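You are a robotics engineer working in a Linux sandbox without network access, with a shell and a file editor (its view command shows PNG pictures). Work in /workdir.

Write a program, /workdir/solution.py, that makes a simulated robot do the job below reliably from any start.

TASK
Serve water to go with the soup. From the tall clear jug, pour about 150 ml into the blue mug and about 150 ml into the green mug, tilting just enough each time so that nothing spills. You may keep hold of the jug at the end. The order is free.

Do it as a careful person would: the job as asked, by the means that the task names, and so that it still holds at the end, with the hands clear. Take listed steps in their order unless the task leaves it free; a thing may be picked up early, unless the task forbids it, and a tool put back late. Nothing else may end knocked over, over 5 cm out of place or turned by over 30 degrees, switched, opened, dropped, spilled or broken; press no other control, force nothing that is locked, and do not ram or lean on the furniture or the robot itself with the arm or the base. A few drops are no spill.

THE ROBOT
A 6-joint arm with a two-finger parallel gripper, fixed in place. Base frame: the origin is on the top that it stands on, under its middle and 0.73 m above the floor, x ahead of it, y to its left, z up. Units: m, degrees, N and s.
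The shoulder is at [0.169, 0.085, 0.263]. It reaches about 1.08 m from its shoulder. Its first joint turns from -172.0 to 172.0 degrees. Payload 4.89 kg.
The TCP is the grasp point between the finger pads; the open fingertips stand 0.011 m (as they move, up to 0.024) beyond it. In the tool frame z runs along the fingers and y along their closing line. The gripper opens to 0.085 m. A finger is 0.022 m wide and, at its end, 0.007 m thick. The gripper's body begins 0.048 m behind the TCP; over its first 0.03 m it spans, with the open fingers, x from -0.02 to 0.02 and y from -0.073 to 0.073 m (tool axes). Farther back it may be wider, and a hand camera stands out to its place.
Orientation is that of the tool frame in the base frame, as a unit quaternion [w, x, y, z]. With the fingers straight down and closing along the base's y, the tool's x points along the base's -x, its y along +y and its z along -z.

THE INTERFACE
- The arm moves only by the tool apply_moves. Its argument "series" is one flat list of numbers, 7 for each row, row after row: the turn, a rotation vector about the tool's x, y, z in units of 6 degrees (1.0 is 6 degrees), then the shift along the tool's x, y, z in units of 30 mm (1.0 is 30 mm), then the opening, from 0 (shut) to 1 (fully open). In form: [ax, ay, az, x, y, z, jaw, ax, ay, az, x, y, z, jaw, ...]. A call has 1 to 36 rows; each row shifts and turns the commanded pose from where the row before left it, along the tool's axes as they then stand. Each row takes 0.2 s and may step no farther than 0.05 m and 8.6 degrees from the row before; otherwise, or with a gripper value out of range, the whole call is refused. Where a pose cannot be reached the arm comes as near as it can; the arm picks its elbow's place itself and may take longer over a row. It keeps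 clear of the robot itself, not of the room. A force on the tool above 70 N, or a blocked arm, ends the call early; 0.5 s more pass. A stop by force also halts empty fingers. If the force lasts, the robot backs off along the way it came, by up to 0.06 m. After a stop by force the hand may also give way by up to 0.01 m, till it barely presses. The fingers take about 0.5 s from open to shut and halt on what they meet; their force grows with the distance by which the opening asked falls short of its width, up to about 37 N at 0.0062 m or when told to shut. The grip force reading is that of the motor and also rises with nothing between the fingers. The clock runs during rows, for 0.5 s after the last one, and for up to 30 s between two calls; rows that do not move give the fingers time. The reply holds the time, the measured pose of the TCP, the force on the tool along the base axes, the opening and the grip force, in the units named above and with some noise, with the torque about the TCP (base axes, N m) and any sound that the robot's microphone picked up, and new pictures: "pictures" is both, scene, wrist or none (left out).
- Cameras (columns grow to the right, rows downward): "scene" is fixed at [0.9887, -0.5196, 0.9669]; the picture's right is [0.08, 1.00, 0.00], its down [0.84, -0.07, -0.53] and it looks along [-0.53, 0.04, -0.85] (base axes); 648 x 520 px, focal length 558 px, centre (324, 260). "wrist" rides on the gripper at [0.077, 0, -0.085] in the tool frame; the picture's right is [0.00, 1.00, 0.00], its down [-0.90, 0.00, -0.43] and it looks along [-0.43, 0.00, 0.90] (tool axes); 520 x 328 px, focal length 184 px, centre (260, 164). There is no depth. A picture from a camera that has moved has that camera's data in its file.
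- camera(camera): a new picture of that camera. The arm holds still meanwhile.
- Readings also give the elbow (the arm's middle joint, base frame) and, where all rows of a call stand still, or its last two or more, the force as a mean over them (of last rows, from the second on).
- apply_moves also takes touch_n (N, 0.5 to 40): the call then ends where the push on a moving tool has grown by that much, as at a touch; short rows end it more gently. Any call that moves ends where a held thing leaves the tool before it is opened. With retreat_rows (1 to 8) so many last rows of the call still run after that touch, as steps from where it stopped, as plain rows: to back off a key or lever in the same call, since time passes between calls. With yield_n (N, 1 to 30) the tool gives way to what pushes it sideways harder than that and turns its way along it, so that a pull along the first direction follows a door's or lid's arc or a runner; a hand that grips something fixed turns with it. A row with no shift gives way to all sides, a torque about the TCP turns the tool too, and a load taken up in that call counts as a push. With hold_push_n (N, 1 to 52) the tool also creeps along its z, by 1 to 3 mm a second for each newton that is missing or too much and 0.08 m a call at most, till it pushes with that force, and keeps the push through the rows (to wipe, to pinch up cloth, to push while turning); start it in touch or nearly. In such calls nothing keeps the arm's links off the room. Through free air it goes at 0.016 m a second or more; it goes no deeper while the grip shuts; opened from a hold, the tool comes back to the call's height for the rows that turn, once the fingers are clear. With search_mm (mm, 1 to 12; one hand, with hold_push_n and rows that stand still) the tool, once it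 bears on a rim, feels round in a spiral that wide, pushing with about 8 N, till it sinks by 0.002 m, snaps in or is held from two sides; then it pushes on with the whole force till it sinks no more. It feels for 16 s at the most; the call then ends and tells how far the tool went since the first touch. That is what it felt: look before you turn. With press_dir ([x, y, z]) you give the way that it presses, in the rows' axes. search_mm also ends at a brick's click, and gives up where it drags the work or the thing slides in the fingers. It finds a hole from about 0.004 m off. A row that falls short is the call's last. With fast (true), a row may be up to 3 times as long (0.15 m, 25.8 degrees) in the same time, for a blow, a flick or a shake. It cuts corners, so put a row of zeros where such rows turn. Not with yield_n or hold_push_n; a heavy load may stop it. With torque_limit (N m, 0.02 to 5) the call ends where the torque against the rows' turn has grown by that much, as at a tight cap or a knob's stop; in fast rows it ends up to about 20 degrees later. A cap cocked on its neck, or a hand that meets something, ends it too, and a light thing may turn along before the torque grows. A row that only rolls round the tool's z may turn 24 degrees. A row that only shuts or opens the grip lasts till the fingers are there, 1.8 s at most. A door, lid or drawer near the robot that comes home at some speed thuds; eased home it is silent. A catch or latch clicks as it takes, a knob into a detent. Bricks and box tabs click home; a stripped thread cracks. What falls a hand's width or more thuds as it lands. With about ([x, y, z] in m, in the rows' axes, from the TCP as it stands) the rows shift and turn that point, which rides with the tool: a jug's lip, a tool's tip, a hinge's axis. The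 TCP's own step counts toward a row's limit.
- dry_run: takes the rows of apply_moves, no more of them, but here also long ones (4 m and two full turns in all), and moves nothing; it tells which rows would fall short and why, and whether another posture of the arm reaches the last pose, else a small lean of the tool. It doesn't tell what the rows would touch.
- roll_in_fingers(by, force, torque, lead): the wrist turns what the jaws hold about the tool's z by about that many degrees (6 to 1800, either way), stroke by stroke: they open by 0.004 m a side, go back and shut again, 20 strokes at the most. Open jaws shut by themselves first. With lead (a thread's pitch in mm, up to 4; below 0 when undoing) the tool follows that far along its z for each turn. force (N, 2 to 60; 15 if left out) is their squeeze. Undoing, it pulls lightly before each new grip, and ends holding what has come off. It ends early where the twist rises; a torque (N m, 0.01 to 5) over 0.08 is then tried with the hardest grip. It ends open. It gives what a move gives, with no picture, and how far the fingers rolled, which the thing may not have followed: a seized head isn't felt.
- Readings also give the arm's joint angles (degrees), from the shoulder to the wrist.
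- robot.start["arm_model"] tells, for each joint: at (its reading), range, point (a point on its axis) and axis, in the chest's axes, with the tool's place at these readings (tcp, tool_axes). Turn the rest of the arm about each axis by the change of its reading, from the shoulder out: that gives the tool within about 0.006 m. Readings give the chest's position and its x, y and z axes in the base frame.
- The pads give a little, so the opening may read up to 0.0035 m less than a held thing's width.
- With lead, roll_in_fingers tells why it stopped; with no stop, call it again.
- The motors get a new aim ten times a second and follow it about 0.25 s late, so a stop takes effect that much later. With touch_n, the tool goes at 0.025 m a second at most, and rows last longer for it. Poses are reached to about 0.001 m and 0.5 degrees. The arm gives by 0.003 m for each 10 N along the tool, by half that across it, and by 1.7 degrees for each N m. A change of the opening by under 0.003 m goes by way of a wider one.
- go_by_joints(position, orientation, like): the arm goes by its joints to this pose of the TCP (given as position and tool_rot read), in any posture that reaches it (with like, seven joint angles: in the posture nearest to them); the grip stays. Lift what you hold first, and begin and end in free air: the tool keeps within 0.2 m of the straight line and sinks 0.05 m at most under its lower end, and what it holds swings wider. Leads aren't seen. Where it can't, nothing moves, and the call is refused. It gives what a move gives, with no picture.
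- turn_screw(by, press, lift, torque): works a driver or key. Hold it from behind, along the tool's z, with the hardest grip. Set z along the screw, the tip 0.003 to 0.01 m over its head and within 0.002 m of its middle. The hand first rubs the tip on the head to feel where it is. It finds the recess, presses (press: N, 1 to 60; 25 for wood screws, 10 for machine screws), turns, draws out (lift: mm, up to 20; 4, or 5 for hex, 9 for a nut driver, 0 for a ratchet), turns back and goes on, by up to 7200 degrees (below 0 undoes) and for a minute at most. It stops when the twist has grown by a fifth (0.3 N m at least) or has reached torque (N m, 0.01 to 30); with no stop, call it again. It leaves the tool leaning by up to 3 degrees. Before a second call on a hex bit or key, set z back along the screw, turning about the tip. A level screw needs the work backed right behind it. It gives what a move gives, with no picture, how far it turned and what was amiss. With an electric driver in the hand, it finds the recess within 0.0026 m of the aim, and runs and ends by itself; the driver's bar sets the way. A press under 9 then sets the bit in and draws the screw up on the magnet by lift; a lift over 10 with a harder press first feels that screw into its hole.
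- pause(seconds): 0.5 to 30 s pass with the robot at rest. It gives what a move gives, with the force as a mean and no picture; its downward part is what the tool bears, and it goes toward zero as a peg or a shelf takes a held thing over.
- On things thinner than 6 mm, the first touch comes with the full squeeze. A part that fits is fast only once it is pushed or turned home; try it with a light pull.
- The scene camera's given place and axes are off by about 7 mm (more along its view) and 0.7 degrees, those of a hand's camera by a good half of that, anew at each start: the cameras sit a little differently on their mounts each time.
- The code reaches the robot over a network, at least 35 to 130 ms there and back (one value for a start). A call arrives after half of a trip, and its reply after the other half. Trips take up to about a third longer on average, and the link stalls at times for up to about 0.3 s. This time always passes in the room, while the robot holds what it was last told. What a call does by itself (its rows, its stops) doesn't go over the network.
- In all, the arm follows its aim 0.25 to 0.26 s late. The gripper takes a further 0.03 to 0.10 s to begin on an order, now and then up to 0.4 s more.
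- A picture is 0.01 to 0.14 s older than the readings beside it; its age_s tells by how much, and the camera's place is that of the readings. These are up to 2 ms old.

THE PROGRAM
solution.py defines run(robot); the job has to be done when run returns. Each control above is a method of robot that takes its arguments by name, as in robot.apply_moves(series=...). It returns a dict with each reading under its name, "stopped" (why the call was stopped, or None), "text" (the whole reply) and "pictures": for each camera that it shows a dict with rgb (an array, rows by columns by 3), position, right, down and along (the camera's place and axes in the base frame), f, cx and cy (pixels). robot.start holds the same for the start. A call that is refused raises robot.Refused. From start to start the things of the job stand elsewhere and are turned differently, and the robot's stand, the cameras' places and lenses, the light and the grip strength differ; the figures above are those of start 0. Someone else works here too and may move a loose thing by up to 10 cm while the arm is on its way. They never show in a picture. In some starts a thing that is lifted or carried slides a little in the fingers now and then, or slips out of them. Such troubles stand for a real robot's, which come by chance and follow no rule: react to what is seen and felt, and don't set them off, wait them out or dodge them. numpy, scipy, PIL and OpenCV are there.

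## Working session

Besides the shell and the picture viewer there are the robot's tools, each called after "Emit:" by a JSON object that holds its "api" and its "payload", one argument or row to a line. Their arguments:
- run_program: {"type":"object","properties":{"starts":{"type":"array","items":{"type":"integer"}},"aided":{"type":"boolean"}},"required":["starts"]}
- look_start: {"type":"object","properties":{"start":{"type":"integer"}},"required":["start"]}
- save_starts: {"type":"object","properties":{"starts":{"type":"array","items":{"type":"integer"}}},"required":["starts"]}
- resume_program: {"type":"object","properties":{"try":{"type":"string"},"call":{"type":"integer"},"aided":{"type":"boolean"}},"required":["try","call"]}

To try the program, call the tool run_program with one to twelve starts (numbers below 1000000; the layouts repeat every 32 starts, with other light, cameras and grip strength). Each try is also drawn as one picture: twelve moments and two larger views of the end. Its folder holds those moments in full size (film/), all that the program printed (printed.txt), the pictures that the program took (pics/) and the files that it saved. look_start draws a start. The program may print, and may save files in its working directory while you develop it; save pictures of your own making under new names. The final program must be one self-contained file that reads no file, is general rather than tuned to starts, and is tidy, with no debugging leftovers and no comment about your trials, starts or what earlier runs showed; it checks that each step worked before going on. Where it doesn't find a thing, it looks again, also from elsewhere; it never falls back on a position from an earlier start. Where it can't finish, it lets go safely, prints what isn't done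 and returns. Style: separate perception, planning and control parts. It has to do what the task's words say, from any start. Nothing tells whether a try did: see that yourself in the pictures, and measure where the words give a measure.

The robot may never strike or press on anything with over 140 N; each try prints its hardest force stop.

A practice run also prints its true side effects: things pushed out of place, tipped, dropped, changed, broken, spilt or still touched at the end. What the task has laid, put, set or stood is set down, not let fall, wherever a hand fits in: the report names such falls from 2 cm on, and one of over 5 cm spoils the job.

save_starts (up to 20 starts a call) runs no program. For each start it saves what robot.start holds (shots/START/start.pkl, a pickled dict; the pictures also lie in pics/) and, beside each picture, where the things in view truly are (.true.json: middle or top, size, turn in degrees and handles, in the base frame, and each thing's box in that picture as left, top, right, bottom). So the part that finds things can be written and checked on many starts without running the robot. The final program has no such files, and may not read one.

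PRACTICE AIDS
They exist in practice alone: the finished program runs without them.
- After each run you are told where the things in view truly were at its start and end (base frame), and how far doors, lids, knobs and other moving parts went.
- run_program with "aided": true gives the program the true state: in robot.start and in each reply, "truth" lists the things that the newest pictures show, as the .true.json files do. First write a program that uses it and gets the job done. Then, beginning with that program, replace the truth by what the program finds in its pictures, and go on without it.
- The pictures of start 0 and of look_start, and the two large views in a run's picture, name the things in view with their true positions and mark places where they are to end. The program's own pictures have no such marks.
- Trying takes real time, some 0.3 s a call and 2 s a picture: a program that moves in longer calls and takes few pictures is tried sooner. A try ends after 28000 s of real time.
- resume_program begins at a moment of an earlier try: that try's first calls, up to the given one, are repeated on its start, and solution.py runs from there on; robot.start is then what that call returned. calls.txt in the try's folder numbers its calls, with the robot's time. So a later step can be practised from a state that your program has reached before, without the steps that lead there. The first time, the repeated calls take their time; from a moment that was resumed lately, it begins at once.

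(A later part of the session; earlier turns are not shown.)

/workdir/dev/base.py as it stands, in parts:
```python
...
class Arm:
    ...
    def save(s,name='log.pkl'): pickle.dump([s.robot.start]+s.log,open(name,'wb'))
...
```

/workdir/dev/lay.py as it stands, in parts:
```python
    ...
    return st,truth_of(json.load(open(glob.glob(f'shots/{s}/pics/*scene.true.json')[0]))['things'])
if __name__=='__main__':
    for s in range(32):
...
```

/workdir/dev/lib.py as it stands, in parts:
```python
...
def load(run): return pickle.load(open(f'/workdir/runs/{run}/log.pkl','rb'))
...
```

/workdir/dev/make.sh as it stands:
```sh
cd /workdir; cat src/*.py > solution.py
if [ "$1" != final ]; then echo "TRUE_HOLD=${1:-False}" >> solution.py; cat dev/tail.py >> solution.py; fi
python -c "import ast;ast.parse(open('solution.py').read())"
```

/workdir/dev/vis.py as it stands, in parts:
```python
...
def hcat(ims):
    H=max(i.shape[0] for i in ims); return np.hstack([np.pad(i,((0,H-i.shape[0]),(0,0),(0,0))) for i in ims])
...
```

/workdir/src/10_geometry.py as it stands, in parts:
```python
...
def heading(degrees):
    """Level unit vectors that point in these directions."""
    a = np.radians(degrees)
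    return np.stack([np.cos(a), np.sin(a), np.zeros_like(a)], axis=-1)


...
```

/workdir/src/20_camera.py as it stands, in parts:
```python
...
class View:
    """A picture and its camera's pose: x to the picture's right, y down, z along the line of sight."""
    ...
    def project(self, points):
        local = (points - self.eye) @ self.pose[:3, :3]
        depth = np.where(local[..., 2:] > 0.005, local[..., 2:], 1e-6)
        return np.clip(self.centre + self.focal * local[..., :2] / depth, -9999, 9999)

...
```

View /workdir/runs/028_start1346/film.png

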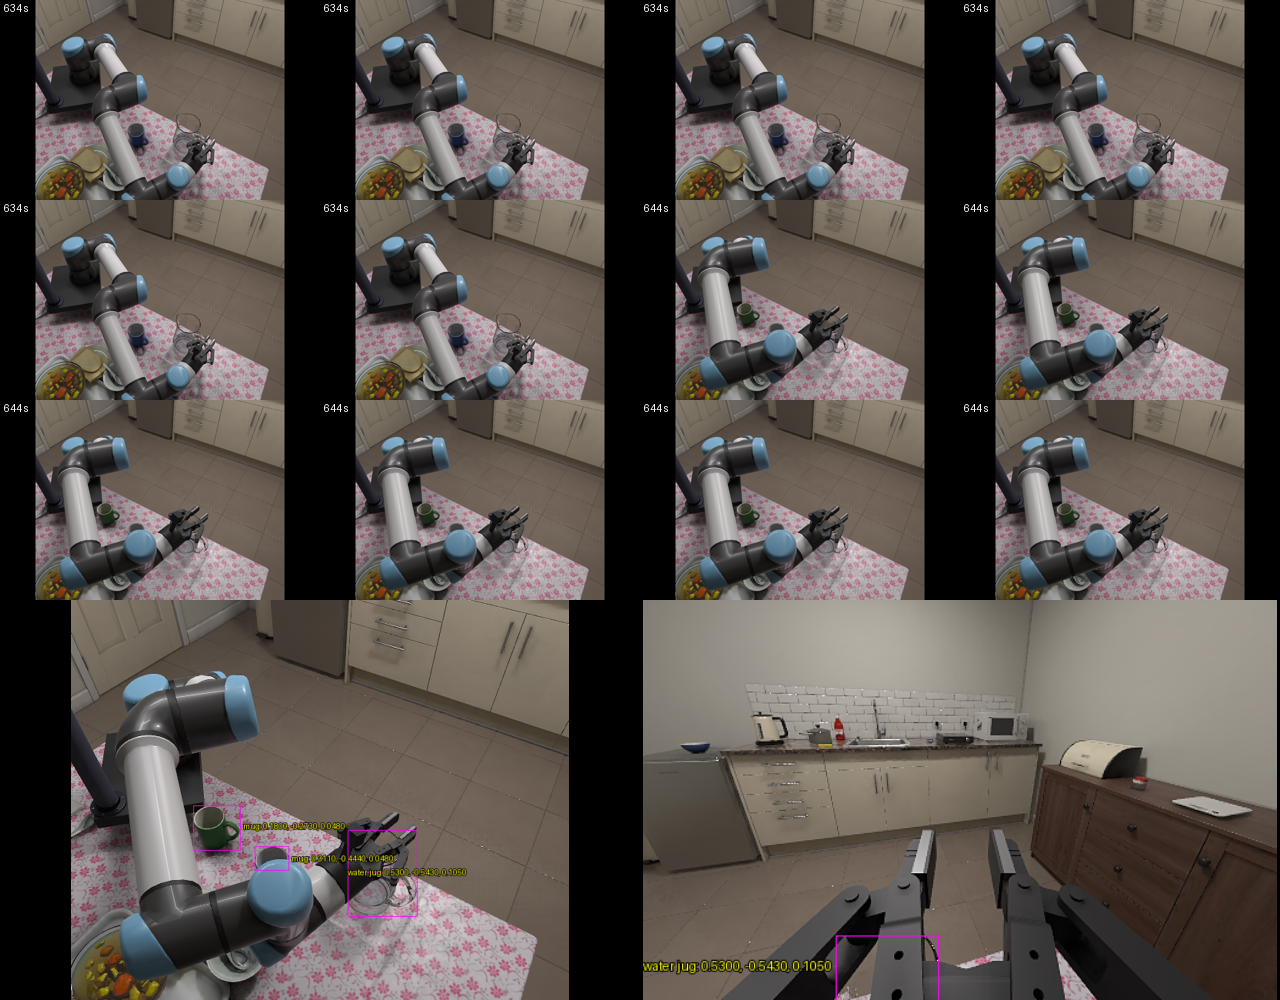

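```bash
cd /workdir; cat runs/026_start1346/printed.txt; cat src/20_camera.py src/22_things.py src/23_hold.py
```

```text
152 152


# ======================================================================================================
# Perception
# ======================================================================================================

def slid(image, step):
    motion = np.float32([[1, 0, step[0]], [0, 1, step[1]]])
    return cv2.warpAffine(image, motion, image.shape[1::-1], borderMode=cv2.BORDER_REPLICATE)


class View:
    """A picture and its camera's pose: x to the picture's right, y down, z along the line of sight."""

    def __init__(self, name, picture, mount=np.eye(4)):
        self.name = name
        self.rgb = np.asarray(picture["rgb"], np.float32)
        self.stated = frame(picture["position"], np.array(picture["along"]), np.array(picture["right"]))
        self.pose = self.stated @ mount
        self.focal = picture["f"]
        self.centre = np.array([picture["cx"], picture["cy"]]) - 0.5
        self.value = self.rgb.max(axis=2)
        self.open = self._clear_of_fingers() if name == "wrist" else np.ones(self.value.shape, np.float32)

    @property
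    def eye(self):
        return self.pose[:3, 3]

    def _clear_of_fingers(self):
        """1 except on and beside the dark shapes that reach into the picture from below."""
        dark = ndimage.binary_opening(self.value < 0.4 * np.percentile(self.value, 80), iterations=2)
        dark[:int(self.centre[1])] = False
        parts, _ = ndimage.label(dark)
        fingers = np.isin(parts, parts[-4][parts[-4] > 0])
        return (ndimage.distance_transform_edt(~fingers) > 5).astype(np.float32)

    def hide(self, spheres):
        """Leaves out of account what lies behind these spheres."""
        depths = (spheres[:, :3] - self.eye) @ self.pose[:3, 2]
        for pixel, radius, depth in zip(self.project(spheres[:, :3]), spheres[:, 3], depths):
            if depth > radius:
                cv2.circle(self.open, tuple(map(int, pixel.round())), int(1.1 * self.focal * radius / depth) + 2, 0, -1)

    def project(self, points):
        local = (points - self.eye) @ self.pose[:3, :3]
        depth = np.where(local[..., 2:] > 0.005, local[..., 2:], 1e-6)
        return np.clip(self.centre + self.focal * local[..., :2] / depth, -9999, 9999)

    def sample(self, image, points):
        """The image's values where the points are seen; 0 outside the picture."""
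        pixels = self.project(points).astype(np.float32)
        flat = pixels.reshape(-1, 2)
        padded = np.resize(flat, (len(flat) // 1000 + 1, 1000, 2))
        values = cv2.remap(image, padded, None, cv2.INTER_LINEAR)
        return values.reshape((-1,) + image.shape[2:])[:len(flat)].reshape(pixels.shape[:-1] + image.shape[2:])

    @cached_property
    def pattern(self):
        """Brightness in which the cloth's print stands out."""
        return self.rgb[..., 1].copy()

    @cached_property
    def dark_lines(self):
        """0 to 1: how much a pixel lies on a thin dark line, as a glass rim shows."""
        value = cv2.GaussianBlur(self.value, (0, 0), 0.6)
        around = cv2.morphologyEx(value, cv2.MORPH_CLOSE, cv2.getStructuringElement(cv2.MORPH_ELLIPSE, (7, 7)))
        return np.tanh(3.0 * (around - value) / (around + 25.0)) * self.open

    def _by_direction(self, image, measure):
        """For each of eight directions: how far a measure of the image, drawn out that way, exceeds its local mean."""
        image = np.log(cv2.GaussianBlur(image, (0, 0), 0.6) + 15)
        maps = []
        for angle in np.arange(8) * 22.5:
            drawn = sum(slid(image, k * heading(angle)) for k in range(-3, 4)) / 7
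            strength = np.tanh(measure(lambda k: slid(drawn, k * heading(angle + 90)) - drawn))
            maps.append(strength - cv2.blur(strength, (21, 21)))
        return np.array(maps, np.float32) * (1 if self.name == "wrist" else self.open)

    @cached_property
    def ridges(self):
        """How much a pixel lies on a dark or a bright line, by the line's direction."""
        def depth(rise):
            sides = np.array([[rise(-k), rise(k)] for k in (2, 4)])
            return np.maximum(sides.min(axis=1), -0.6 * sides.max(axis=1)).max(axis=0).clip(0) / 0.12

        return self._by_direction(self.value, depth)

    @cached_property
    def edges(self):
        """How much a pixel lies on an edge, by the edge's direction."""
        return self._by_direction(self.rgb, lambda rise: np.abs(rise(1) - rise(-1)).mean(axis=2) / 0.12)

    @cached_property
    def colours(self):
        """0 to 1 for each mug: how much a pixel has its colour, once the light's tint is taken out."""
        white = np.percentile(self.rgb[::4, ::4], 90, axis=(0, 1))
        r, g, b = np.moveaxis(self.rgb * (white.max() / white), 2, 0)
        purity = {"blue": (b - np.maximum(r, g)) / (b + 10), "green": (g - np.maximum(r, b)) / (g + 10)}
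        return {name: np.clip((p - 0.14) / 0.14, 0, 1).astype(np.float32) * self.open for name, p in purity.items()}


class Grid:
    """Square cells on a level plane."""

    def __init__(self, low, high, cell):
        self.low, self.cell = np.array(low[:2], float), cell
        x, y = np.meshgrid(np.arange(low[0], high[0], cell), np.arange(low[1], high[1], cell), indexing="ij")
        self.points = np.stack([x, y, np.zeros_like(x)], axis=-1)
        self.shape = x.shape

    @classmethod
    def around(cls, centre, reach, cell):
        return cls(centre - reach, centre + reach, cell)

    def index(self, points):
        """Fractional cell indices (2, ...) of points."""
        return np.moveaxis((points[..., :2] - self.low) / self.cell, -1, 0)


def small_motion(v):
    """The poses for shifts v[..., :3] and rotation vectors v[..., 3:] (degrees)."""
    pose = shift(v[..., :3])
    pose[..., :3, :3] = Rotation.from_rotvec(v[..., 3:], degrees=True).as_matrix()
    return pose


def peak_of(scores):
    """The place of an array's largest value, to a fraction of a cell, or None if it lies at the border."""
    i, j = np.unravel_index(np.argmax(scores), scores.shape)
    if not (0 < i < scores.shape[0] - 1 and 0 < j < scores.shape[1] - 1):
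        return None
    before, after = scores[[i - 1, i], [j, j - 1]], scores[[i + 1, i], [j, j + 1]]
    return np.array([i, j]) + 0.5 * (before - after) / (before + after - 2 * scores[i, j] - 1e-9)


def cloth_matches(views, grid, half=16, search=16):
    """Patches of the table's top that two views share: (first view, second view, where each puts it)."""
    plans = [view.sample(view.pattern, grid.points) for view in views]
    usable = [ndimage.minimum_filter(view.sample(view.open, grid.points), 2 * half) > 0.5 for view in views]
    reach = half + search
    spots = itertools.product(*(range(reach, n - reach, 2 * half) for n in grid.shape))
    for (i, j), (a, b) in itertools.product(spots, itertools.combinations(range(len(views)), 2)):
        patch = plans[a][i - half:i + half, j - half:j + half]
        if not (usable[a][i, j] and usable[b][i, j]) or patch.std() < 5:
            continue
        scores = cv2.matchTemplate(plans[b][i - reach:i + reach, j - reach:j + reach], patch, cv2.TM_CCOEFF_NORMED)
        peak = peak_of(scores)
        if peak is not None and scores.max() > 0.75:
            yield a, b, grid.points[i, j], grid.points[i, j] + np.r_[(peak - search) * grid.cell, 0]


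def calibrate(views, grid):
    """Each camera's error on its mount, found by making all views agree on the table's top."""
    names = sorted({view.name for view in views})
    matches = list(cloth_matches(views, grid))
    if len(matches) < 30:
        return {name: np.eye(4) for name in names}
    first, second, here, there = map(np.array, zip(*matches))
    stated = np.array([view.stated for view in views])
    poses = np.array([view.pose for view in views])
    camera = np.array([names.index(view.name) for view in views])
    rays = [np.einsum("nji,nj->ni", poses[k, :3, :3], p - poses[k, :3, 3]) for k, p in ((first, here), (second, there))]
    spread = np.tile([0.006] * 3 + [0.6] * 3, len(names))

    def mounts(v):
        return small_motion((v * spread).reshape(-1, 6))

    def misfit(v):
        trial = stated @ mounts(v)[camera]
        hits = []
        for k, ray in zip((first, second), rays):
            way, eye = np.einsum("nij,nj->ni", trial[k, :3, :3], ray), trial[k, :3, 3]
            hits.append((eye - way * eye[:, 2:] / way[:, 2:])[:, :2])
        return np.r_[(hits[0] - hits[1]).ravel() / 0.001, v]

    rough = least_squares(misfit, np.zeros(len(spread)), loss="soft_l1").x
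    return dict(zip(names, mounts(least_squares(misfit, rough, loss="cauchy").x)))


def polish(score, start, steps):
    """The parameters near start at which score is greatest, and that score."""
    start, steps = np.array(start, float), np.array(steps, float)
    simplex = np.vstack([np.zeros(len(start)), np.eye(len(start))])
    best = minimize(lambda v: -score(start + v * steps), simplex[0], method="Nelder-Mead",
                    options={"initial_simplex": simplex, "xatol": 0.03, "fatol": 1e-3})
    return start + best.x * steps, -best.fun


def summits(scores, grid, apart, count):
    """The grid's points with the highest scores that are no nearer to each other than apart."""
    tops = np.argwhere((scores == ndimage.maximum_filter(scores, int(2 * apart / grid.cell) + 1)) & (scores > 0))
    return [grid.points[tuple(top)] for top in sorted(tops, key=lambda top: -scores[tuple(top)])[:count]]


def darkness(views, points):
    """How clearly the views agree that a thin dark line runs through the points."""
    seen = sum(view.sample(view.open, points) for view in views)
    return sum(view.sample(view.dark_lines, points) for view in views) / np.maximum(seen, 0.4 * len(views) + 0.1)


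def blurred_maps(maps, blur):
    return np.array([cv2.GaussianBlur(image, (0, 0), blur) for image in maps]) * (1 + blur / 2)


def evidence(view, maps, poses, curve):
    """For each pose of a thing: along how many pixels the view's maps bear out this curve on it."""
    pixels = view.project(place(poses, curve))
    steps = np.gradient(pixels, axis=-2)
    ways = np.round(bearing(steps) / 22.5).astype(int) % 8
    column, row = np.moveaxis(pixels.round().astype(int), -1, 0)
    inside = (column >= 0) & (column < maps.shape[2]) & (row >= 0) & (row < maps.shape[1])
    lengths = np.minimum(np.linalg.norm(steps, axis=-1), 6) * inside
    return np.sum(maps[ways, row * inside, column * inside] * lengths, axis=-1)


def round_rims(views, grid, radius, height, count):
    """The likeliest places of upright glasses with such a rim."""
    reach = int(radius / grid.cell) + 8
    off = np.hypot(*np.mgrid[-reach:reach + 1, -reach:reach + 1]) * grid.cell - radius
    on, near = np.exp(-(off / 0.002) ** 2), np.exp(-(off / 0.008) ** 2)
    scores = cv2.filter2D(darkness(views, grid.points + height * Z), -1, on / on.sum() - near / near.sum())
    return summits(scores, grid, 0.02, count)


def standing(x, y, yaw):
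    return shift(np.stack(np.broadcast_arrays(x, y, 0.0), axis=-1)) @ turn(Z, yaw)


def rim_score(views, poses, rims):
    """How much darker the first outline is than the two that run beside it."""
    on, inside, outside = (darkness(views, place(poses, rim)).mean(axis=-1) for rim in rims)
    return on - (inside + outside) / 2


JUG_RIMS = [Jug.rim(120, grown) for grown in (0.0, -0.005, 0.005)]
TUMBLER_RIMS = [ring(Tumbler.RADIUS + grown, Tumbler.HEIGHT, 60) for grown in (0.0, -0.007, 0.007)]


def find_jug(views, grid):
    """The pose of the standing jug, told by its rim and spout, and how clear the match is."""
    found = []
    yaws = np.arange(0.0, 360.0, 10.0)
    for centre in round_rims(views, grid, Jug.RIM_RADIUS, Jug.RIM_Z, 4):
        yaw = yaws[np.argmax(rim_score(views, standing(*centre[:2], yaws), JUG_RIMS))]
        found.append(polish(lambda v: rim_score(views, standing(*v), JUG_RIMS), (*centre[:2], yaw), (0.002, 0.002, 6)))
    if not found:
        return None, 0.0
    best, score = max(found, key=lambda item: item[1])
    return standing(*best), score


def find_tumblers(views, grid):
    found = []
    for centre in round_rims(views, grid, Tumbler.RADIUS, Tumbler.HEIGHT, 12):
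        nearest = sorted(views, key=lambda view: np.linalg.norm(view.eye - centre))[:7]
        best, score = polish(lambda v: rim_score(nearest, standing(*v, 0), TUMBLER_RIMS), centre[:2], (0.002, 0.002))
        found += [np.r_[best, 0]] if score > 0.14 else []
    return found


def mug_samples():
    """Points (toward the camera, across, up) that show a mug's colour, and points round them that don't."""
    side = heading(np.linspace(-70, 70, 7))
    wall = np.vstack([side * Mug.RADIUS + z * Z for z in np.linspace(0.012, Mug.HEIGHT - 0.007, 5)])
    mouth = np.vstack([side * r + Mug.HEIGHT * Z for r in (Mug.RADIUS - 0.003, 0.02)])
    beside = [(0, s * (Mug.RADIUS + 0.005), z) for s in (-1, 1) for z in (0.01, 0.035, 0.06, 0.085)]
    return wall, mouth, np.vstack([beside, side * (Mug.RADIUS + 0.003)])


MUG_SAMPLES = mug_samples()


def mug_score(views, colour, centres):
    """Near 1 where the views show a mug of this colour."""
    total = weight = 0.0
    for view in views:
        toward = view.eye - centres
        slant = np.clip(3 * (np.hypot(toward[..., 0], toward[..., 1]) - Mug.RADIUS) / view.eye[2], 0, 1)
        poses = shift(centres) @ turn(Z, bearing(toward))
        shares, seen = [], []
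        for samples in MUG_SAMPLES:
            points = place(poses, samples)
            seen.append(view.sample(view.open, points).mean(axis=-1))
            shares.append(view.sample(view.colours[colour], points).mean(axis=-1) / (seen[-1] + 0.01))
        share = slant * np.min(seen, axis=0)
        total, weight = total + share * (shares[0] - shares[1] - shares[2]), weight + share
    return total / np.maximum(weight, 0.25 * len(views) + 0.15)


def find_mug(views, colour, grid):
    """Where the mug of this colour stands, and how clear the match is."""
    likely = sum(view.sample(view.colours[colour], grid.points + Mug.HEIGHT / 2 * Z) for view in views) > 0.3
    likely = ndimage.binary_dilation(likely, iterations=int(0.03 / grid.cell))
    scores = np.zeros(grid.shape)
    if likely.any():
        scores[likely] = mug_score(views, colour, grid.points[likely])
    found = [polish(lambda v: mug_score(views, colour, np.r_[v, 0]), centre[:2], (0.005, 0.005))
             for centre in summits(scores, grid, 0.04, 2)]
    if not found:
        return None, 0.0
    best, score = max(found, key=lambda item: item[1])
    return np.r_[best, 0], score


def centre_on_rim(views, rough):
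    """A mug's exact place, from the white line of its rim."""
    places = Grid.around(rough, 0.012, 0.001).points.reshape(-1, 3)
    scores = sum(evidence(view, blurred_maps(view.ridges, 1.0), shift(places), Mug.RIM) for view in views)
    return places[np.argmax(scores)]


def in_full_view(views, centre, jug):
    """Whether one of the views would show all of a mug that stands here, and not through the jug at this pose."""
    body = centre + np.vstack([ring(Mug.RADIUS, z, 12) for z in np.linspace(0, Mug.HEIGHT, 3)])
    axis = place(jug, np.linspace(0.03 * Z, 0.18 * Z, 6))
    for view in views:
        sights = np.linspace(body, view.eye, 60)[..., None, :]
        unveiled = np.linalg.norm(sights - axis, axis=-1).min(axis=(0, 2)) > 0.06
        if np.mean(view.sample(view.open, body) * unveiled) > 0.9:
            return True
    return False


def find_mug_handle(views, colour, centre):
    """The direction of this mug's handle, or None if the views leave it in doubt."""
    yaws = np.arange(0.0, 360.0, 10.0)
    points = place(standing(*centre[:2], yaws), Mug.LOOP)
    seen = sum(view.sample(view.open, points) for view in views)
    scores = (sum(view.sample(view.colours[colour], points) for view in views) / np.maximum(seen, 2)).mean(axis=-1)
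    best = yaws[np.argmax(scores)]
    return best if scores.max() > 0.15 + scores[np.abs(wrap(yaws - best)) > 45].max() else None


def bare_cloth(views, grid):
    """For each view, the cells where it shows the same print as another view, and so the table's top."""
    def size(length):
        return (int(length / grid.cell) | 1,) * 2

    def blurred(image, length):
        return cv2.GaussianBlur(image, (0, 0), length / grid.cell)

    prints = []
    for view in views:
        plan = np.log(blurred(view.sample(view.pattern, grid.points), 0.003) + 10)
        plan = np.clip(plan - blurred(plan, 0.008), -0.06, 0.06)
        plan *= cv2.erode(view.sample(view.open, grid.points), np.ones(size(0.015)))
        prints.append(plan / np.sqrt(cv2.blur(plan * plan, size(0.04)) + 0.008 ** 2))
    agreed = np.zeros((len(views),) + grid.shape, bool)
    for a, b in itertools.combinations(range(len(views)), 2):
        if np.linalg.norm(views[a].eye - views[b].eye) > 0.12:
            agreed[[a, b]] |= cv2.blur(prints[a] * prints[b], size(0.04)) > 0.62
    disc = cv2.getStructuringElement(cv2.MORPH_ELLIPSE, size(0.022))
    return [cv2.erode(cv2.morphologyEx(cells.astype(np.uint8), cv2.MORPH_CLOSE, disc), disc) for cells in agreed]


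def map_table(views, fine, grid, tallest=0.17):
    """The cells known to be table, and layer by layer from the cloth up, those that no camera has seen through."""
    bare = bare_cloth(views, fine)

    def lookup(cells, points):
        return ndimage.map_coordinates(cells, fine.index(points), order=0) > 0

    seen = ndimage.binary_opening(lookup(np.sum(bare, axis=0) // 3, grid.points), iterations=1)
    parts, count = ndimage.label(seen)
    top = parts == 1 + np.argmax(np.bincount(parts.ravel(), minlength=count + 2)[1:])
    table = np.zeros(grid.shape, np.uint8)
    if top.any():
        cv2.fillConvexPoly(table, cv2.convexHull(np.argwhere(top)[:, ::-1].astype(np.int32)), 1)
    unseen = np.ones((round(tallest / grid.cell),) + grid.shape, bool)
    for layer, z in zip(unseen, itertools.count(0.0, grid.cell)):
        for view, cells in zip(views, bare):
            landing = view.eye + (grid.points + z * Z - view.eye) * view.eye[2] / (view.eye[2] - z)
            layer &= ~lookup(cells, landing)
    return table > 0, unseen


def held_jug_score(view, blur, likely):
    """A function that tells how well the view bears out poses of the jug that lie near the likely one."""
    ridges = blurred_maps(view.ridges, blur)
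    outlines = Jug.outlines(place(np.linalg.inv(likely), view.eye[None])[0]) if view.name == "wrist" else []
    edges = blurred_maps(view.edges, blur) if outlines else None

    def score(jugs):
        sight = view.eye - place(jugs, Jug.RIM_Z * Z[None])[:, 0]
        width = view.focal * 2 * Jug.RIM_RADIUS * np.abs(np.sum(sight * jugs[:, :3, 2], -1)) / np.sum(sight ** 2, -1)
        share = np.clip(0.6 + width / 12, 0, 1)         # seen edge on, the rim's halves are one line
        return (share * evidence(view, ridges, jugs, JUG_RIMS[0])
                + sum(evidence(view, edges, jugs, curve) for curve in outlines))

    return score


SLIPS = np.array([      # the tool's usual shifts and turns on the strap, in the jug's axes
    (-0.001, 0, 0.005, 0, -7.0, 0),                                     # along it
    (0, 0.008, 0, 0, 0, 0),                                             # across it
    (0, 0, 0, 5.0, 0, 3.4),                                             # about the line to the centre of weight
    (0, 0, 0, -1.7, 0, 2.5), (0.0015, 0, 0, 0, 0, 0), (0, 0, 0.003, 0, 0, 0)])      # play


def find_hold(views, reply, grip, last, weight):
    """The tool's pose in the held jug's frame, from the jug's image, the wrist's torque and the way straps slip."""
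    tool, torque = tool_pose(reply), np.array(reply["wrist_torque"])
    centre = Jug.centre_of_weight(tilt_of(tool @ np.linalg.inv(last)), weight)
    turned = grip.pose[:3, :3] @ rotation_between(grip.pose, last)
    before = np.linalg.solve(SLIPS.T, np.r_[last[:3, 3] - grip.pose[:3, 3], turned])

    def holds(slips):
        return shift(grip.pose[:3, 3]) @ small_motion(slips @ SLIPS) @ shift(-grip.pose[:3, 3]) @ grip.pose

    def unlikelihood(slips, jugs):
        lever = place(jugs, centre[None])[:, 0] - tool[:3, 3]
        misfits = np.c_[(slips - before)[:, :3], slips[:, 2] / 1.5, slips[:, 3:],
                        (np.cross(lever, -weight * Z) - torque)[:, :2] / 0.03]
        return 3 * np.log1p(misfits ** 2 / 6).sum(axis=1)

    random = np.random.default_rng(0)
    slips, best = before * (1, 1, 1, 0, 0, 0) + random.normal(0, 1, (9000, 6)), before[None]
    slips[:4000, 0] = random.uniform(-1, 6, 4000)
    for blur, step in ((4, 0.3), (3, 0.25), (2, 0.2), (1.5, 0.12), (1, 0.07), (0.7, 0.04), (0.7, 0.0)):
        jugs, likely = tool @ np.linalg.inv(holds(slips)), tool @ np.linalg.inv(holds(best)[0])
        scores = sum(held_jug_score(view, blur, likely)(jugs) for view in views) / 10 - unlikelihood(slips, jugs)
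        best = slips[np.argsort(-scores)[:int(500 * step) + 1]]
        slips = np.vstack([best, best[random.integers(len(best), size=2000)] + random.normal(0, step, (2000, 6))])
    return holds(best)[0]
```

```bash
cd /workdir; bash dev/make.sh final; cp solution.py /tmp/final_v5.py; md5sum solution.py; awk 'length>120' solution.py | wc -l; grep -n -E "pickle|open\(|truth|TODO|start [0-9]" solution.py; python -m pyflakes solution.py 2>&1 | head; wc -l solution.py; df -h /workdir | tail -1
```

```text
9cf3608e311eab19c5a50d86fad7a013  solution.py
0
python3.13: No module named pyflakes
1761 solution.py
/dev/vda        252G  2.6G   79G   4% /
```

Emit:
{"api": "run_program", "payload": {
  "starts": [4008,4047,4086,4098,4135,4171,4204,4237,4274,4316,4336,4355]
}}

```text
start 4008: the program ran to its end; ended at 446 s after 142 calls; force stops 0; side effects: none; picture: runs/029_start4008/film.png
truly, at the start (base frame, m): water jug middle [0.472, -0.666, 0.105], turned 44.0 degrees; mug middle [0.357, -0.513, 0.048], turned -60.0 degrees; mug middle [0.214, -0.323, 0.048], turned -127.0 degrees
truly, at the end (base frame, m): water jug middle [0.563, -0.539, 0.105], turned 61.0 degrees; mug middle [0.357, -0.513, 0.048], turned -60.0 degrees; mug middle [0.214, -0.323, 0.048], turned -127.0 degrees
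The blue mug has had 168 ml.
The green mug has had 146 ml.

start 4047: the program ran to its end; ended at 460 s after 149 calls; force stops 0; side effects: spilled 10 ml or g; something was spilt; picture: runs/029_start4047/film.png
truly, at the start (base frame, m): water jug middle [0.552, -0.555, 0.105], turned -113.0 degrees; mug middle [0.398, -0.673, 0.048], turned -168.0 degrees; mug middle [0.321, -0.36, 0.048], turned 112.0 degrees
truly, at the end (base frame, m): water jug middle [0.541, -0.504, 0.105], turned -167.0 degrees; mug middle [0.398, -0.673, 0.048], turned -168.0 degrees; mug middle [0.321, -0.36, 0.048], turned 112.0 degrees; soup bowl middle [0.23, -0.575, 0.028], turned 135.0 degrees; soup spoon middle [0.21, -0.557, 0.038], turned 132.0 degrees
The blue mug has had 156 ml.
The green mug has had 147 ml.

start 4086: the program ran to its end; ended at 447 s after 135 calls; force stops 0; side effects: none; picture: runs/029_start4086/film.png
truly, at the start (base frame, m): water jug middle [0.684, -0.685, 0.105], turned 6.0 degrees; mug middle [0.591, -0.465, 0.048], turned -59.0 degrees; mug middle [0.326, -0.245, 0.048], turned 115.0 degrees; soup spoon middle [0.175, -0.521, 0.038], turned 132.0 degrees; bread slice middle [0.067, -0.437, 0.039]; soup bowl middle [0.195, -0.54, 0.028], turned 135.0 degrees; bread slice middle [0.091, -0.47, 0.03]; bread plate middle [0.085, -0.432, 0.019], turned 135.0 degrees; tomato piece middle [0.006, -0.521, 0.091], turned 135.0 degrees; bread slice middle [0.035, -0.422, 0.029]
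truly, at the end (base frame, m): water jug middle [0.398, -0.361, 0.105], turned -163.0 degrees; mug middle [0.591, -0.465, 0.048], turned -59.0 degrees; mug middle [0.326, -0.245, 0.048], turned 115.0 degrees; soup spoon middle [0.175, -0.521, 0.038], turned 132.0 degrees; soup bowl middle [0.195, -0.54, 0.028], turned 135.0 degrees; bread slice middle [0.091, -0.47, 0.03]; bread slice middle [0.067, -0.437, 0.039]; bread plate middle [0.085, -0.432, 0.019], turned 135.0 degrees; tomato piece middle [0.006, -0.521, 0.091], turned 135.0 degrees
The blue mug has had 161 ml.
The green mug has had 155 ml.

start 4098: the program ran to its end; ended at 415 s after 121 calls; force stops 0; side effects: none; picture: runs/029_start4098/film.png
truly, at the start (base frame, m): water jug middle [0.641, -0.669, 0.105], turned 50.0 degrees; mug middle [0.311, -0.444, 0.048], turned -54.0 degrees; mug middle [0.18, -0.273, 0.048], turned -25.0 degrees
truly, at the end (base frame, m): water jug middle [0.458, -0.567, 0.105], turned 14.0 degrees; mug middle [0.311, -0.444, 0.048], turned -54.0 degrees; mug middle [0.18, -0.273, 0.048], turned -25.0 degrees
The blue mug has had 148 ml.
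The green mug has had 140 ml.

start 4135: the program ran to its end; ended at 478 s after 156 calls; force stops 0; side effects: none; picture: runs/029_start4135/film.png
truly, at the start (base frame, m): water jug middle [0.433, -0.663, 0.105], turned 56.0 degrees; mug middle [0.537, -0.424, 0.048], turned -99.0 degrees; mug middle [0.405, -0.251, 0.048], turned 44.0 degrees; marrow piece middle [0.121, -0.614, 0.094], turned 135.0 degrees; marrow piece middle [0.105, -0.577, 0.094], turned 135.0 degrees; marrow piece middle [0.088, -0.559, 0.094], turned 135.0 degrees; marrow piece middle [0.125, -0.637, 0.093], turned 135.0 degrees; green pepper piece middle [0.104, -0.622, 0.094], turned 135.0 degrees; tomato piece middle [0.077, -0.592, 0.091], turned 135.0 degrees; tomato piece middle [0.081, -0.622, 0.095], turned 135.0 degrees; marrow piece middle [0.059, -0.564, 0.093], turned 135.0 degrees; marrow piece middle [0.103, -0.669, 0.092], turned 135.0 degrees; soup spoon middle [0.246, -0.592, 0.038], turned 132.0 degrees; marrow piece middle [0.049, -0.546, 0.094], turned 135.0 degrees; soup bowl middle [0.265, -0.61, 0.028], turned 135.0 degrees; bread slice middle [0.138, -0.508, 0.039]
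truly, at the end (base frame, m): water jug middle [0.655, -0.527, 0.105], turned 32.0 degrees; mug middle [0.537, -0.424, 0.048], turned -99.0 degrees; mug middle [0.405, -0.251, 0.048], turned 44.0 degrees
The blue mug has had 154 ml.
The green mug has had 153 ml.

start 4171: the program ran to its end; ended at 505 s after 175 calls; force stops 0; side effects: none; picture: runs/029_start4171/film.png
truly, at the start (base frame, m): water jug middle [0.786, -0.704, 0.105], turned 41.0 degrees; mug middle [0.688, -0.557, 0.048], turned -49.0 degrees; mug middle [0.508, -0.373, 0.048], turned -139.0 degrees
truly, at the end (base frame, m): water jug middle [0.4, -0.325, 0.105], turned 16.0 degrees; mug middle [0.688, -0.557, 0.048], turned -49.0 degrees; mug middle [0.508, -0.373, 0.048], turned -139.0 degrees
The blue mug has had 150 ml.
The green mug has had 155 ml.

start 4204: the program ran to its end; ended at 455 s after 144 calls; force stops 0; side effects: none; picture: runs/029_start4204/film.png
truly, at the start (base frame, m): water jug middle [0.66, -0.612, 0.105], turned -81.0 degrees; mug middle [0.364, -0.688, 0.048], turned -32.0 degrees; mug middle [0.313, -0.249, 0.048], turned -122.0 degrees
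truly, at the end (base frame, m): water jug middle [0.474, -0.547, 0.105], turned -136.0 degrees; mug middle [0.364, -0.688, 0.048], turned -32.0 degrees; mug middle [0.313, -0.249, 0.048], turned -122.0 degrees; soup bowl middle [0.195, -0.61, 0.028], turned 135.0 degrees; soup spoon middle [0.175, -0.592, 0.038], turned 132.0 degrees; marrow piece middle [0.05, -0.614, 0.094], turned 135.0 degrees; marrow piece middle [0.047, -0.594, 0.094], turned 135.0 degrees; marrow piece middle [0.054, -0.637, 0.093], turned 135.0 degrees; marrow piece middle [0.034, -0.577, 0.094], turned 135.0 degrees
The blue mug has had 163 ml.
The green mug has had 156 ml.

start 4237: the program ran to its end; ended at 512 s after 169 calls; force stops 0; side effects: none; picture: runs/029_start4237/film.png
truly, at the start (base frame, m): water jug middle [0.582, -0.671, 0.105], turned 40.0 degrees; mug middle [0.448, -0.514, 0.048], turned 27.0 degrees; mug middle [0.551, -0.411, 0.048], turned -121.0 degrees
truly, at the end (base frame, m): water jug middle [0.444, -0.361, 0.105], turned 32.0 degrees; mug middle [0.448, -0.514, 0.048], turned 27.0 degrees; mug middle [0.551, -0.411, 0.048], turned -121.0 degrees
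The blue mug has had 156 ml.
The green mug has had 145 ml.

start 4274: the program ran to its end; ended at 482 s after 149 calls; force stops 0; side effects: none; picture: runs/029_start4274/film.png
truly, at the start (base frame, m): water jug middle [0.641, -0.594, 0.105], turned -31.0 degrees; mug middle [0.423, -0.428, 0.048], turned 107.0 degrees; mug middle [0.17, -0.287, 0.048], turned -148.0 degrees
truly, at the end (base frame, m): water jug middle [0.594, -0.602, 0.105], turned -93.0 degrees; mug middle [0.423, -0.428, 0.048], turned 107.0 degrees; mug middle [0.17, -0.287, 0.048], turned -148.0 degrees
The blue mug has had 161 ml.
The green mug has had 159 ml.

start 4316: the program ran to its end; ended at 497 s after 156 calls; force stops 0; side effects: none; picture: runs/029_start4316/film.png
truly, at the start (base frame, m): water jug middle [0.64, -0.494, 0.105], turned -59.0 degrees; mug middle [0.505, -0.638, 0.048], turned 124.0 degrees; mug middle [0.282, -0.239, 0.048], turned 57.0 degrees
truly, at the end (base frame, m): water jug middle [0.434, -0.299, 0.105], turned 43.0 degrees; mug middle [0.505, -0.638, 0.048], turned 124.0 degrees; mug middle [0.282, -0.239, 0.048], turned 57.0 degrees
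The blue mug has had 159 ml.
The green mug has had 152 ml.

start 4336: the program ran to its end; ended at 634 s after 232 calls; force stops 0; side effects: none; picture: runs/029_start4336/film.png
truly, at the start (base frame, m): water jug middle [0.407, -0.721, 0.105], turned 128.0 degrees; mug middle [0.51, -0.563, 0.048], turned 97.0 degrees; mug middle [0.528, -0.369, 0.048], turned -3.0 degrees
truly, at the end (base frame, m): water jug middle [0.565, -0.756, 0.105], turned -151.0 degrees; mug middle [0.51, -0.563, 0.048], turned 97.0 degrees; tumbler middle [0.495, -0.849, 0.046], turned 135.0 degrees; tumbler middle [0.615, -0.898, 0.046], turned 135.0 degrees; soup bowl middle [0.265, -0.61, 0.028], turned 135.0 degrees; soup spoon middle [0.246, -0.592, 0.038], turned 132.0 degrees
Starting again, as the green mug seems to have been moved.
The blue mug has had 152 ml.
The green mug has had 156 ml.

start 4355: the program ran to its end; ended at 417 s after 124 calls; force stops 0; side effects: none; picture: runs/029_start4355/film.png
truly, at the start (base frame, m): water jug middle [0.663, -0.657, 0.105], turned 27.0 degrees; mug middle [0.421, -0.558, 0.048], turned -135.0 degrees; mug middle [0.21, -0.256, 0.048], turned 102.0 degrees; marrow piece middle [0.069, -0.541, 0.094], turned 135.0 degrees; bread slice middle [0.103, -0.473, 0.039]; soup spoon middle [0.21, -0.557, 0.038], turned 132.0 degrees; bread slice middle [0.126, -0.505, 0.03]; bread plate middle [0.12, -0.467, 0.019], turned 135.0 degrees; marrow piece middle [0.014, -0.511, 0.094], turned 135.0 degrees; marrow piece middle [0.023, -0.529, 0.093], turned 135.0 degrees; soup bowl middle [0.23, -0.575, 0.028], turned 135.0 degrees; marrow piece middle [0.09, -0.602, 0.093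], turned 135.0 degrees; tomato piece middle [0.041, -0.556, 0.091], turned 135.0 degrees; bread slice middle [0.071, -0.457, 0.029]
truly, at the end (base frame, m): water jug middle [0.578, -0.452, 0.105], turned 91.0 degrees; mug middle [0.421, -0.558, 0.048], turned -135.0 degrees; mug middle [0.21, -0.256, 0.048], turned 102.0 degrees
The blue mug has had 150 ml.
The green mug has had 152 ml.
```

View /workdir/runs/029_start4047/film.png

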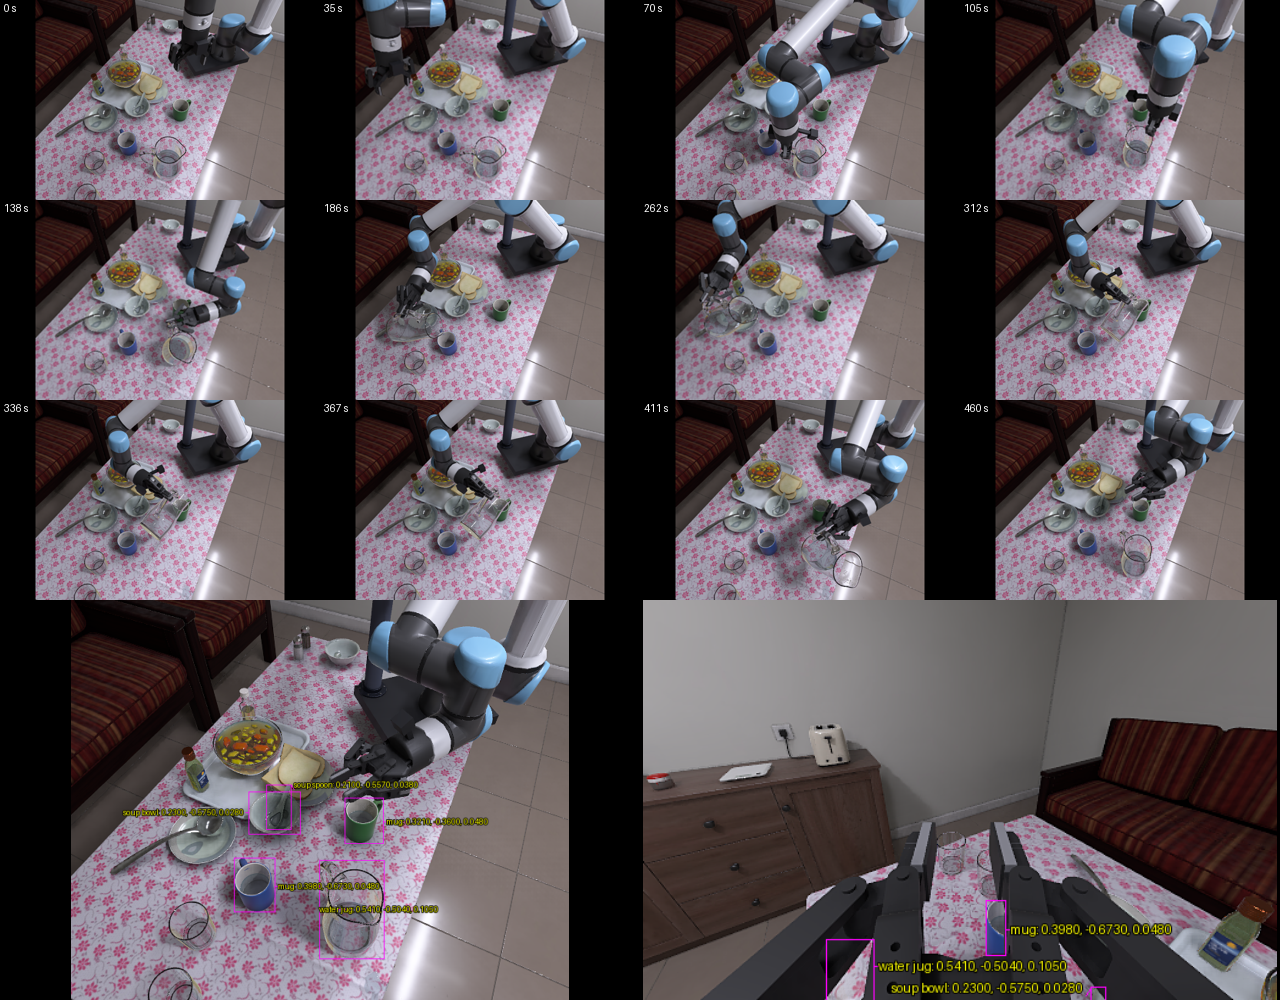

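```bash
cd /workdir/runs/029_start4047; ls . pics film | tr '\n' ' '; echo; cat calls.txt | awk '{printf "%s:%s%s ", $1,$2,($4=="apply_moves"?"":substr($4,1,2))}'; echo; cat printed.txt; f=$(ls pics/*wrist.json | tail -1); cat $f; cat /workdir/dev/ends.py /workdir/dev/vis.py
```

```text
.: calls.txt film film.png pics printed.txt solution.py  film: 00_0s.png 01_35s.png 02_70s.png 03_105s.png 04_138s.png 05_186s.png 06_262s.png 07_312s.png 08_336s.png 09_367s.png 10_411s.png 11_460s.png  pics: 000_scene.json 000_scene.png 000_wrist.json 000_wrist.png 001_scene.json 001_scene.png 003_wrist.json 003_wrist.png 006_wrist.json 006_wrist.png 008_wrist.json 008_wrist.png 011_wrist.json 011_wrist.png 013_wrist.json 013_wrist.png 015_wrist.json 015_wrist.png 018_wrist.json 018_wrist.png 021_wrist.json 021_wrist.png 023_wrist.json 023_wrist.png 026_wrist.json 026_wrist.png 028_wrist.json 028_wrist.png 030_wrist.json 030_wrist.png 032_scene.json 032_scene.png 035_wrist.json 035_wrist.png 038_wrist.json 038_wrist.png 039_scene.json 039_scene.png 042_scene.json 042_scene.png 042_wrist.json 042_wrist.png 045_scene.json 045_scene.png 045_wrist.json 045_wrist.png 067_wrist.json 067_wrist.png 070_wrist.json 070_wrist.png 071_scene.json 071_scene.png 075_scene.json 075_scene.png 075_wrist.json 075_wrist.png 078_scene.json 078_scene.png 078_wrist.json 078_wrist.png 088_scene.json 088_scene.png 088_wrist.json 088_wrist.png 093_scene.json 093_scene.png 093_wrist.json 093_wrist.png 095_scene.json 095_scene.png 095_wrist.json 095_wrist.png 097_scene.json 097_scene.png 097_wrist.json 097_wrist.png 099_scene.json 099_scene.png 099_wrist.json 099_wrist.png 101_scene.json 101_scene.png 101_wrist.json 101_wrist.png 103_scene.json 103_scene.png 103_wrist.json 103_wrist.png 105_scene.json 105_scene.png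 105_wrist.json 105_wrist.png 107_scene.json 107_scene.png 107_wrist.json 107_wrist.png 109_scene.json 109_scene.png 109_wrist.json 109_wrist.png 113_scene.json 113_scene.png 113_wrist.json 113_wrist.png 117_scene.json 117_scene.png 117_wrist.json 117_wrist.png 119_scene.json 119_scene.png 119_wrist.json 119_wrist.png 121_scene.json 121_scene.png 121_wrist.json 121_wrist.png 123_scene.json 123_scene.png 123_wrist.json 123_wrist.png 125_scene.json 125_scene.png 125_wrist.json 125_wrist.png 127_scene.json 127_scene.png 127_wrist.json 127_wrist.png 129_scene.json 129_scene.png 129_wrist.json 129_wrist.png 131_scene.json 131_scene.png 131_wrist.json 131_wrist.png 133_scene.json 133_scene.png 133_wrist.json 133_wrist.png 135_scene.json 135_scene.png 135_wrist.json 135_wrist.png 137_scene.json 137_scene.png 137_wrist.json 137_wrist.png 141_scene.json 141_scene.png 141_wrist.json 141_wrist.png 142_scene.json 142_scene.png 142_wrist.json 142_wrist.png 145_scene.json 145_scene.png 145_wrist.json 145_wrist.png 147_scene.json 147_scene.png 147_wrist.json 147_wrist.png 
1:1.0 2:4.9go 3:5.9 4:7.3go 5:8.3 6:9.6go 7:10.5 8:15.0go 9:16.0 10:17.4go 11:18.4 12:19.7go 13:20.7 14:25.5go 15:26.4 16:27.8go 17:28.7 18:30.0go 19:31.0 20:35.5go 21:36.4 22:37.8go 23:38.8 24:40.1go 25:41.1 26:42.1 27:51.1go 28:52.8 29:56.9go 30:57.9 31:58.9 32:60.8go 33:62.4 34:63.3 35:68.6 36:69.5 37:72.4 38:73.3 39:75.1 40:77.5 41:80.2 42:83.0 43:85.8 44:87.3 45:88.3pa 46:89.9 47:91.0pa 48:92.1 49:93.5 50:95.9 51:99.4 52:104.4go 53:105.4 54:109.5go 55:110.5 56:111.4 57:116.9go 58:119.1 59:120.0 60:127.6 61:128.6 62:131.6 63:132.8 64:134.5 65:138.3 66:142.0 67:146.4 68:147.9pa 69:148.9 70:157.3 71:177.9pa 72:178.9 73:184.6 74:185.6 75:189.1 76:192.1 77:195.3 78:198.3 79:201.8 80:204.7 81:207.9 82:210.9 83:213.9 84:216.9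 85:220.2 86:223.2 87:226.0 88:233.5 89:241.3 90:261.8pa 91:262.8 92:270.4 93:290.9pa 94:291.9 95:298.7 96:299.6 97:303.0 98:305.9 99:308.9 100:311.8 101:315.1 102:318.0 103:321.1 104:324.0 105:327.3 106:330.3 107:333.3 108:336.3 109:339.2 110:346.8 111:349.3 112:356.9 113:359.0 114:366.5 115:374.8 116:395.3pa 117:396.3 118:398.4 119:405.2 120:410.2 121:411.2 122:416.1 123:417.1 124:419.6 125:423.4 126:425.3 127:426.4pa 128:428.3 129:429.4pa 130:431.3 131:432.4pa 132:434.3 133:435.4pa 134:437.3 135:438.4pa 136:440.3 137:441.4pa 138:442.3 139:443.4pa 140:444.4 141:445.4pa 142:446.4 143:447.4pa 144:448.4 145:449.4pa 146:451.2 147:452.5 148:455.0 149:459.9 
The blue mug has had 156 ml.
The green mug has had 147 ml.
{"position": [0.5958, -0.3997, 0.3053], "right": [-0.7489, -0.2035, 0.6307], "down": [-0.6621, 0.2726, -0.6982], "along": [-0.0299, -0.9404, -0.3389], "f": 183.9, "cx": 260.0, "cy": 164.0, "age_s": 0.024}import sys,glob
from PIL import Image, ImageDraw
runs=sorted(glob.glob(f'/workdir/runs/{sys.argv[1]}_start*'))
W,H=500,400
sheet=Image.new('RGB',(W*4,H*((len(runs)+3)//4)))
for i,r in enumerate(runs):
    im=Image.open(r+'/film.png').convert('RGB').crop((70,600,570,1000))
    ImageDraw.Draw(im).text((4,4),r.split('/')[-1],fill=(0,255,255))
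    sheet.paste(im,(i%4*W,i//4*H))
sheet.save('/workdir/v/ends.png')
import numpy as np, cv2, pickle
from PIL import Image
def proj(pic,P):
    d=np.asarray(P)-pic['position']; z=d@pic['along']
    return np.stack([pic['cx']+pic['f']*(d@pic['right'])/z,pic['cy']+pic['f']*(d@pic['down'])/z],-1)
def rect(pic,o,u,v,ur,vr,res=0.00025,grid=0.01,off=-0.5):
    U,V=np.meshgrid(np.arange(ur[0],ur[1],res),np.arange(vr[1],vr[0],-res))
    q=(proj(pic,o+U[...,None]*u+V[...,None]*v)+off).astype(np.float32)
    im=cv2.remap(pic['rgb'],q[...,0],q[...,1],cv2.INTER_CUBIC)
    if grid:
        for a in np.arange(np.ceil(ur[0]/grid),ur[1]/grid)*grid:
            x=int(round((a-ur[0])/res))
            cv2.putText(im,'%d'%round(a*100),(x-8,12),0,0.45,(255,255,0),1)
            for b in np.arange(np.ceil(vr[0]/grid),vr[1]/grid)*grid:
                y=int(round((vr[1]-b)/res)); cv2.circle(im,(x,y),1,(0,255,0),-1)
        for b in np.arange(np.ceil(vr[0]/grid),vr[1]/grid)*grid:
            cv2.putText(im,'%d'%round(b*100),(0,int(round((vr[1]-b)/res))+4),0,0.45,(255,255,0),1)
    return im
def hcat(ims):
    H=max(i.shape[0] for i in ims); return np.hstack([np.pad(i,((0,H-i.shape[0]),(0,0),(0,0))) for i in ims])
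def save(im,f='v/a.jpg'): Image.fromarray(im).save(f,quality=92)
```

```bash
cd /workdir; cat > /tmp/p1.py <<'E'
import sys; sys.path.insert(0,'/workdir/dev')
from lib import *
from PIL import Image
D='/workdir/runs/029_start4047/pics/'
def pic(n,c):
    p=json.load(open(D+'%03d_%s.json'%(n,c))); p['rgb']=np.array(Image.open(D+'%03d_%s.png'%(n,c)).convert('RGB')); return p
blue=np.array([0.398,-0.673,0])-0.019*heading(-168); green=np.array([0.321,-0.36,0])-0.019*heading(112)
if __name__=='__main__':
  for nm,m,ns in (('b',blue,[93,95,97,99,101,103,105,107,109,113]),('g',green,[117,119,123,125,127,129,131,133,135,137])):
    tiles=[]
    for n in ns:
        v=View('scene',pic(n,'scene')); c=v.project(m+0.12*Z).astype(int)
        im=v.rgb[c[1]-65:c[1]+55,c[0]-85:c[0]+45].astype(np.uint8); im=cv2.resize(im,None,fx=3,fy=3,interpolation=cv2.INTER_CUBIC)
        cv2.putText(im,str(n),(3,14),0,0.5,(0,255,255),1); tiles.append(im)
    save(np.vstack([hcat(tiles[:5]),hcat(tiles[5:])]),f'/workdir/v/{nm}.jpg')
E
python /tmp/p1.py
```

```text
(no output)
```

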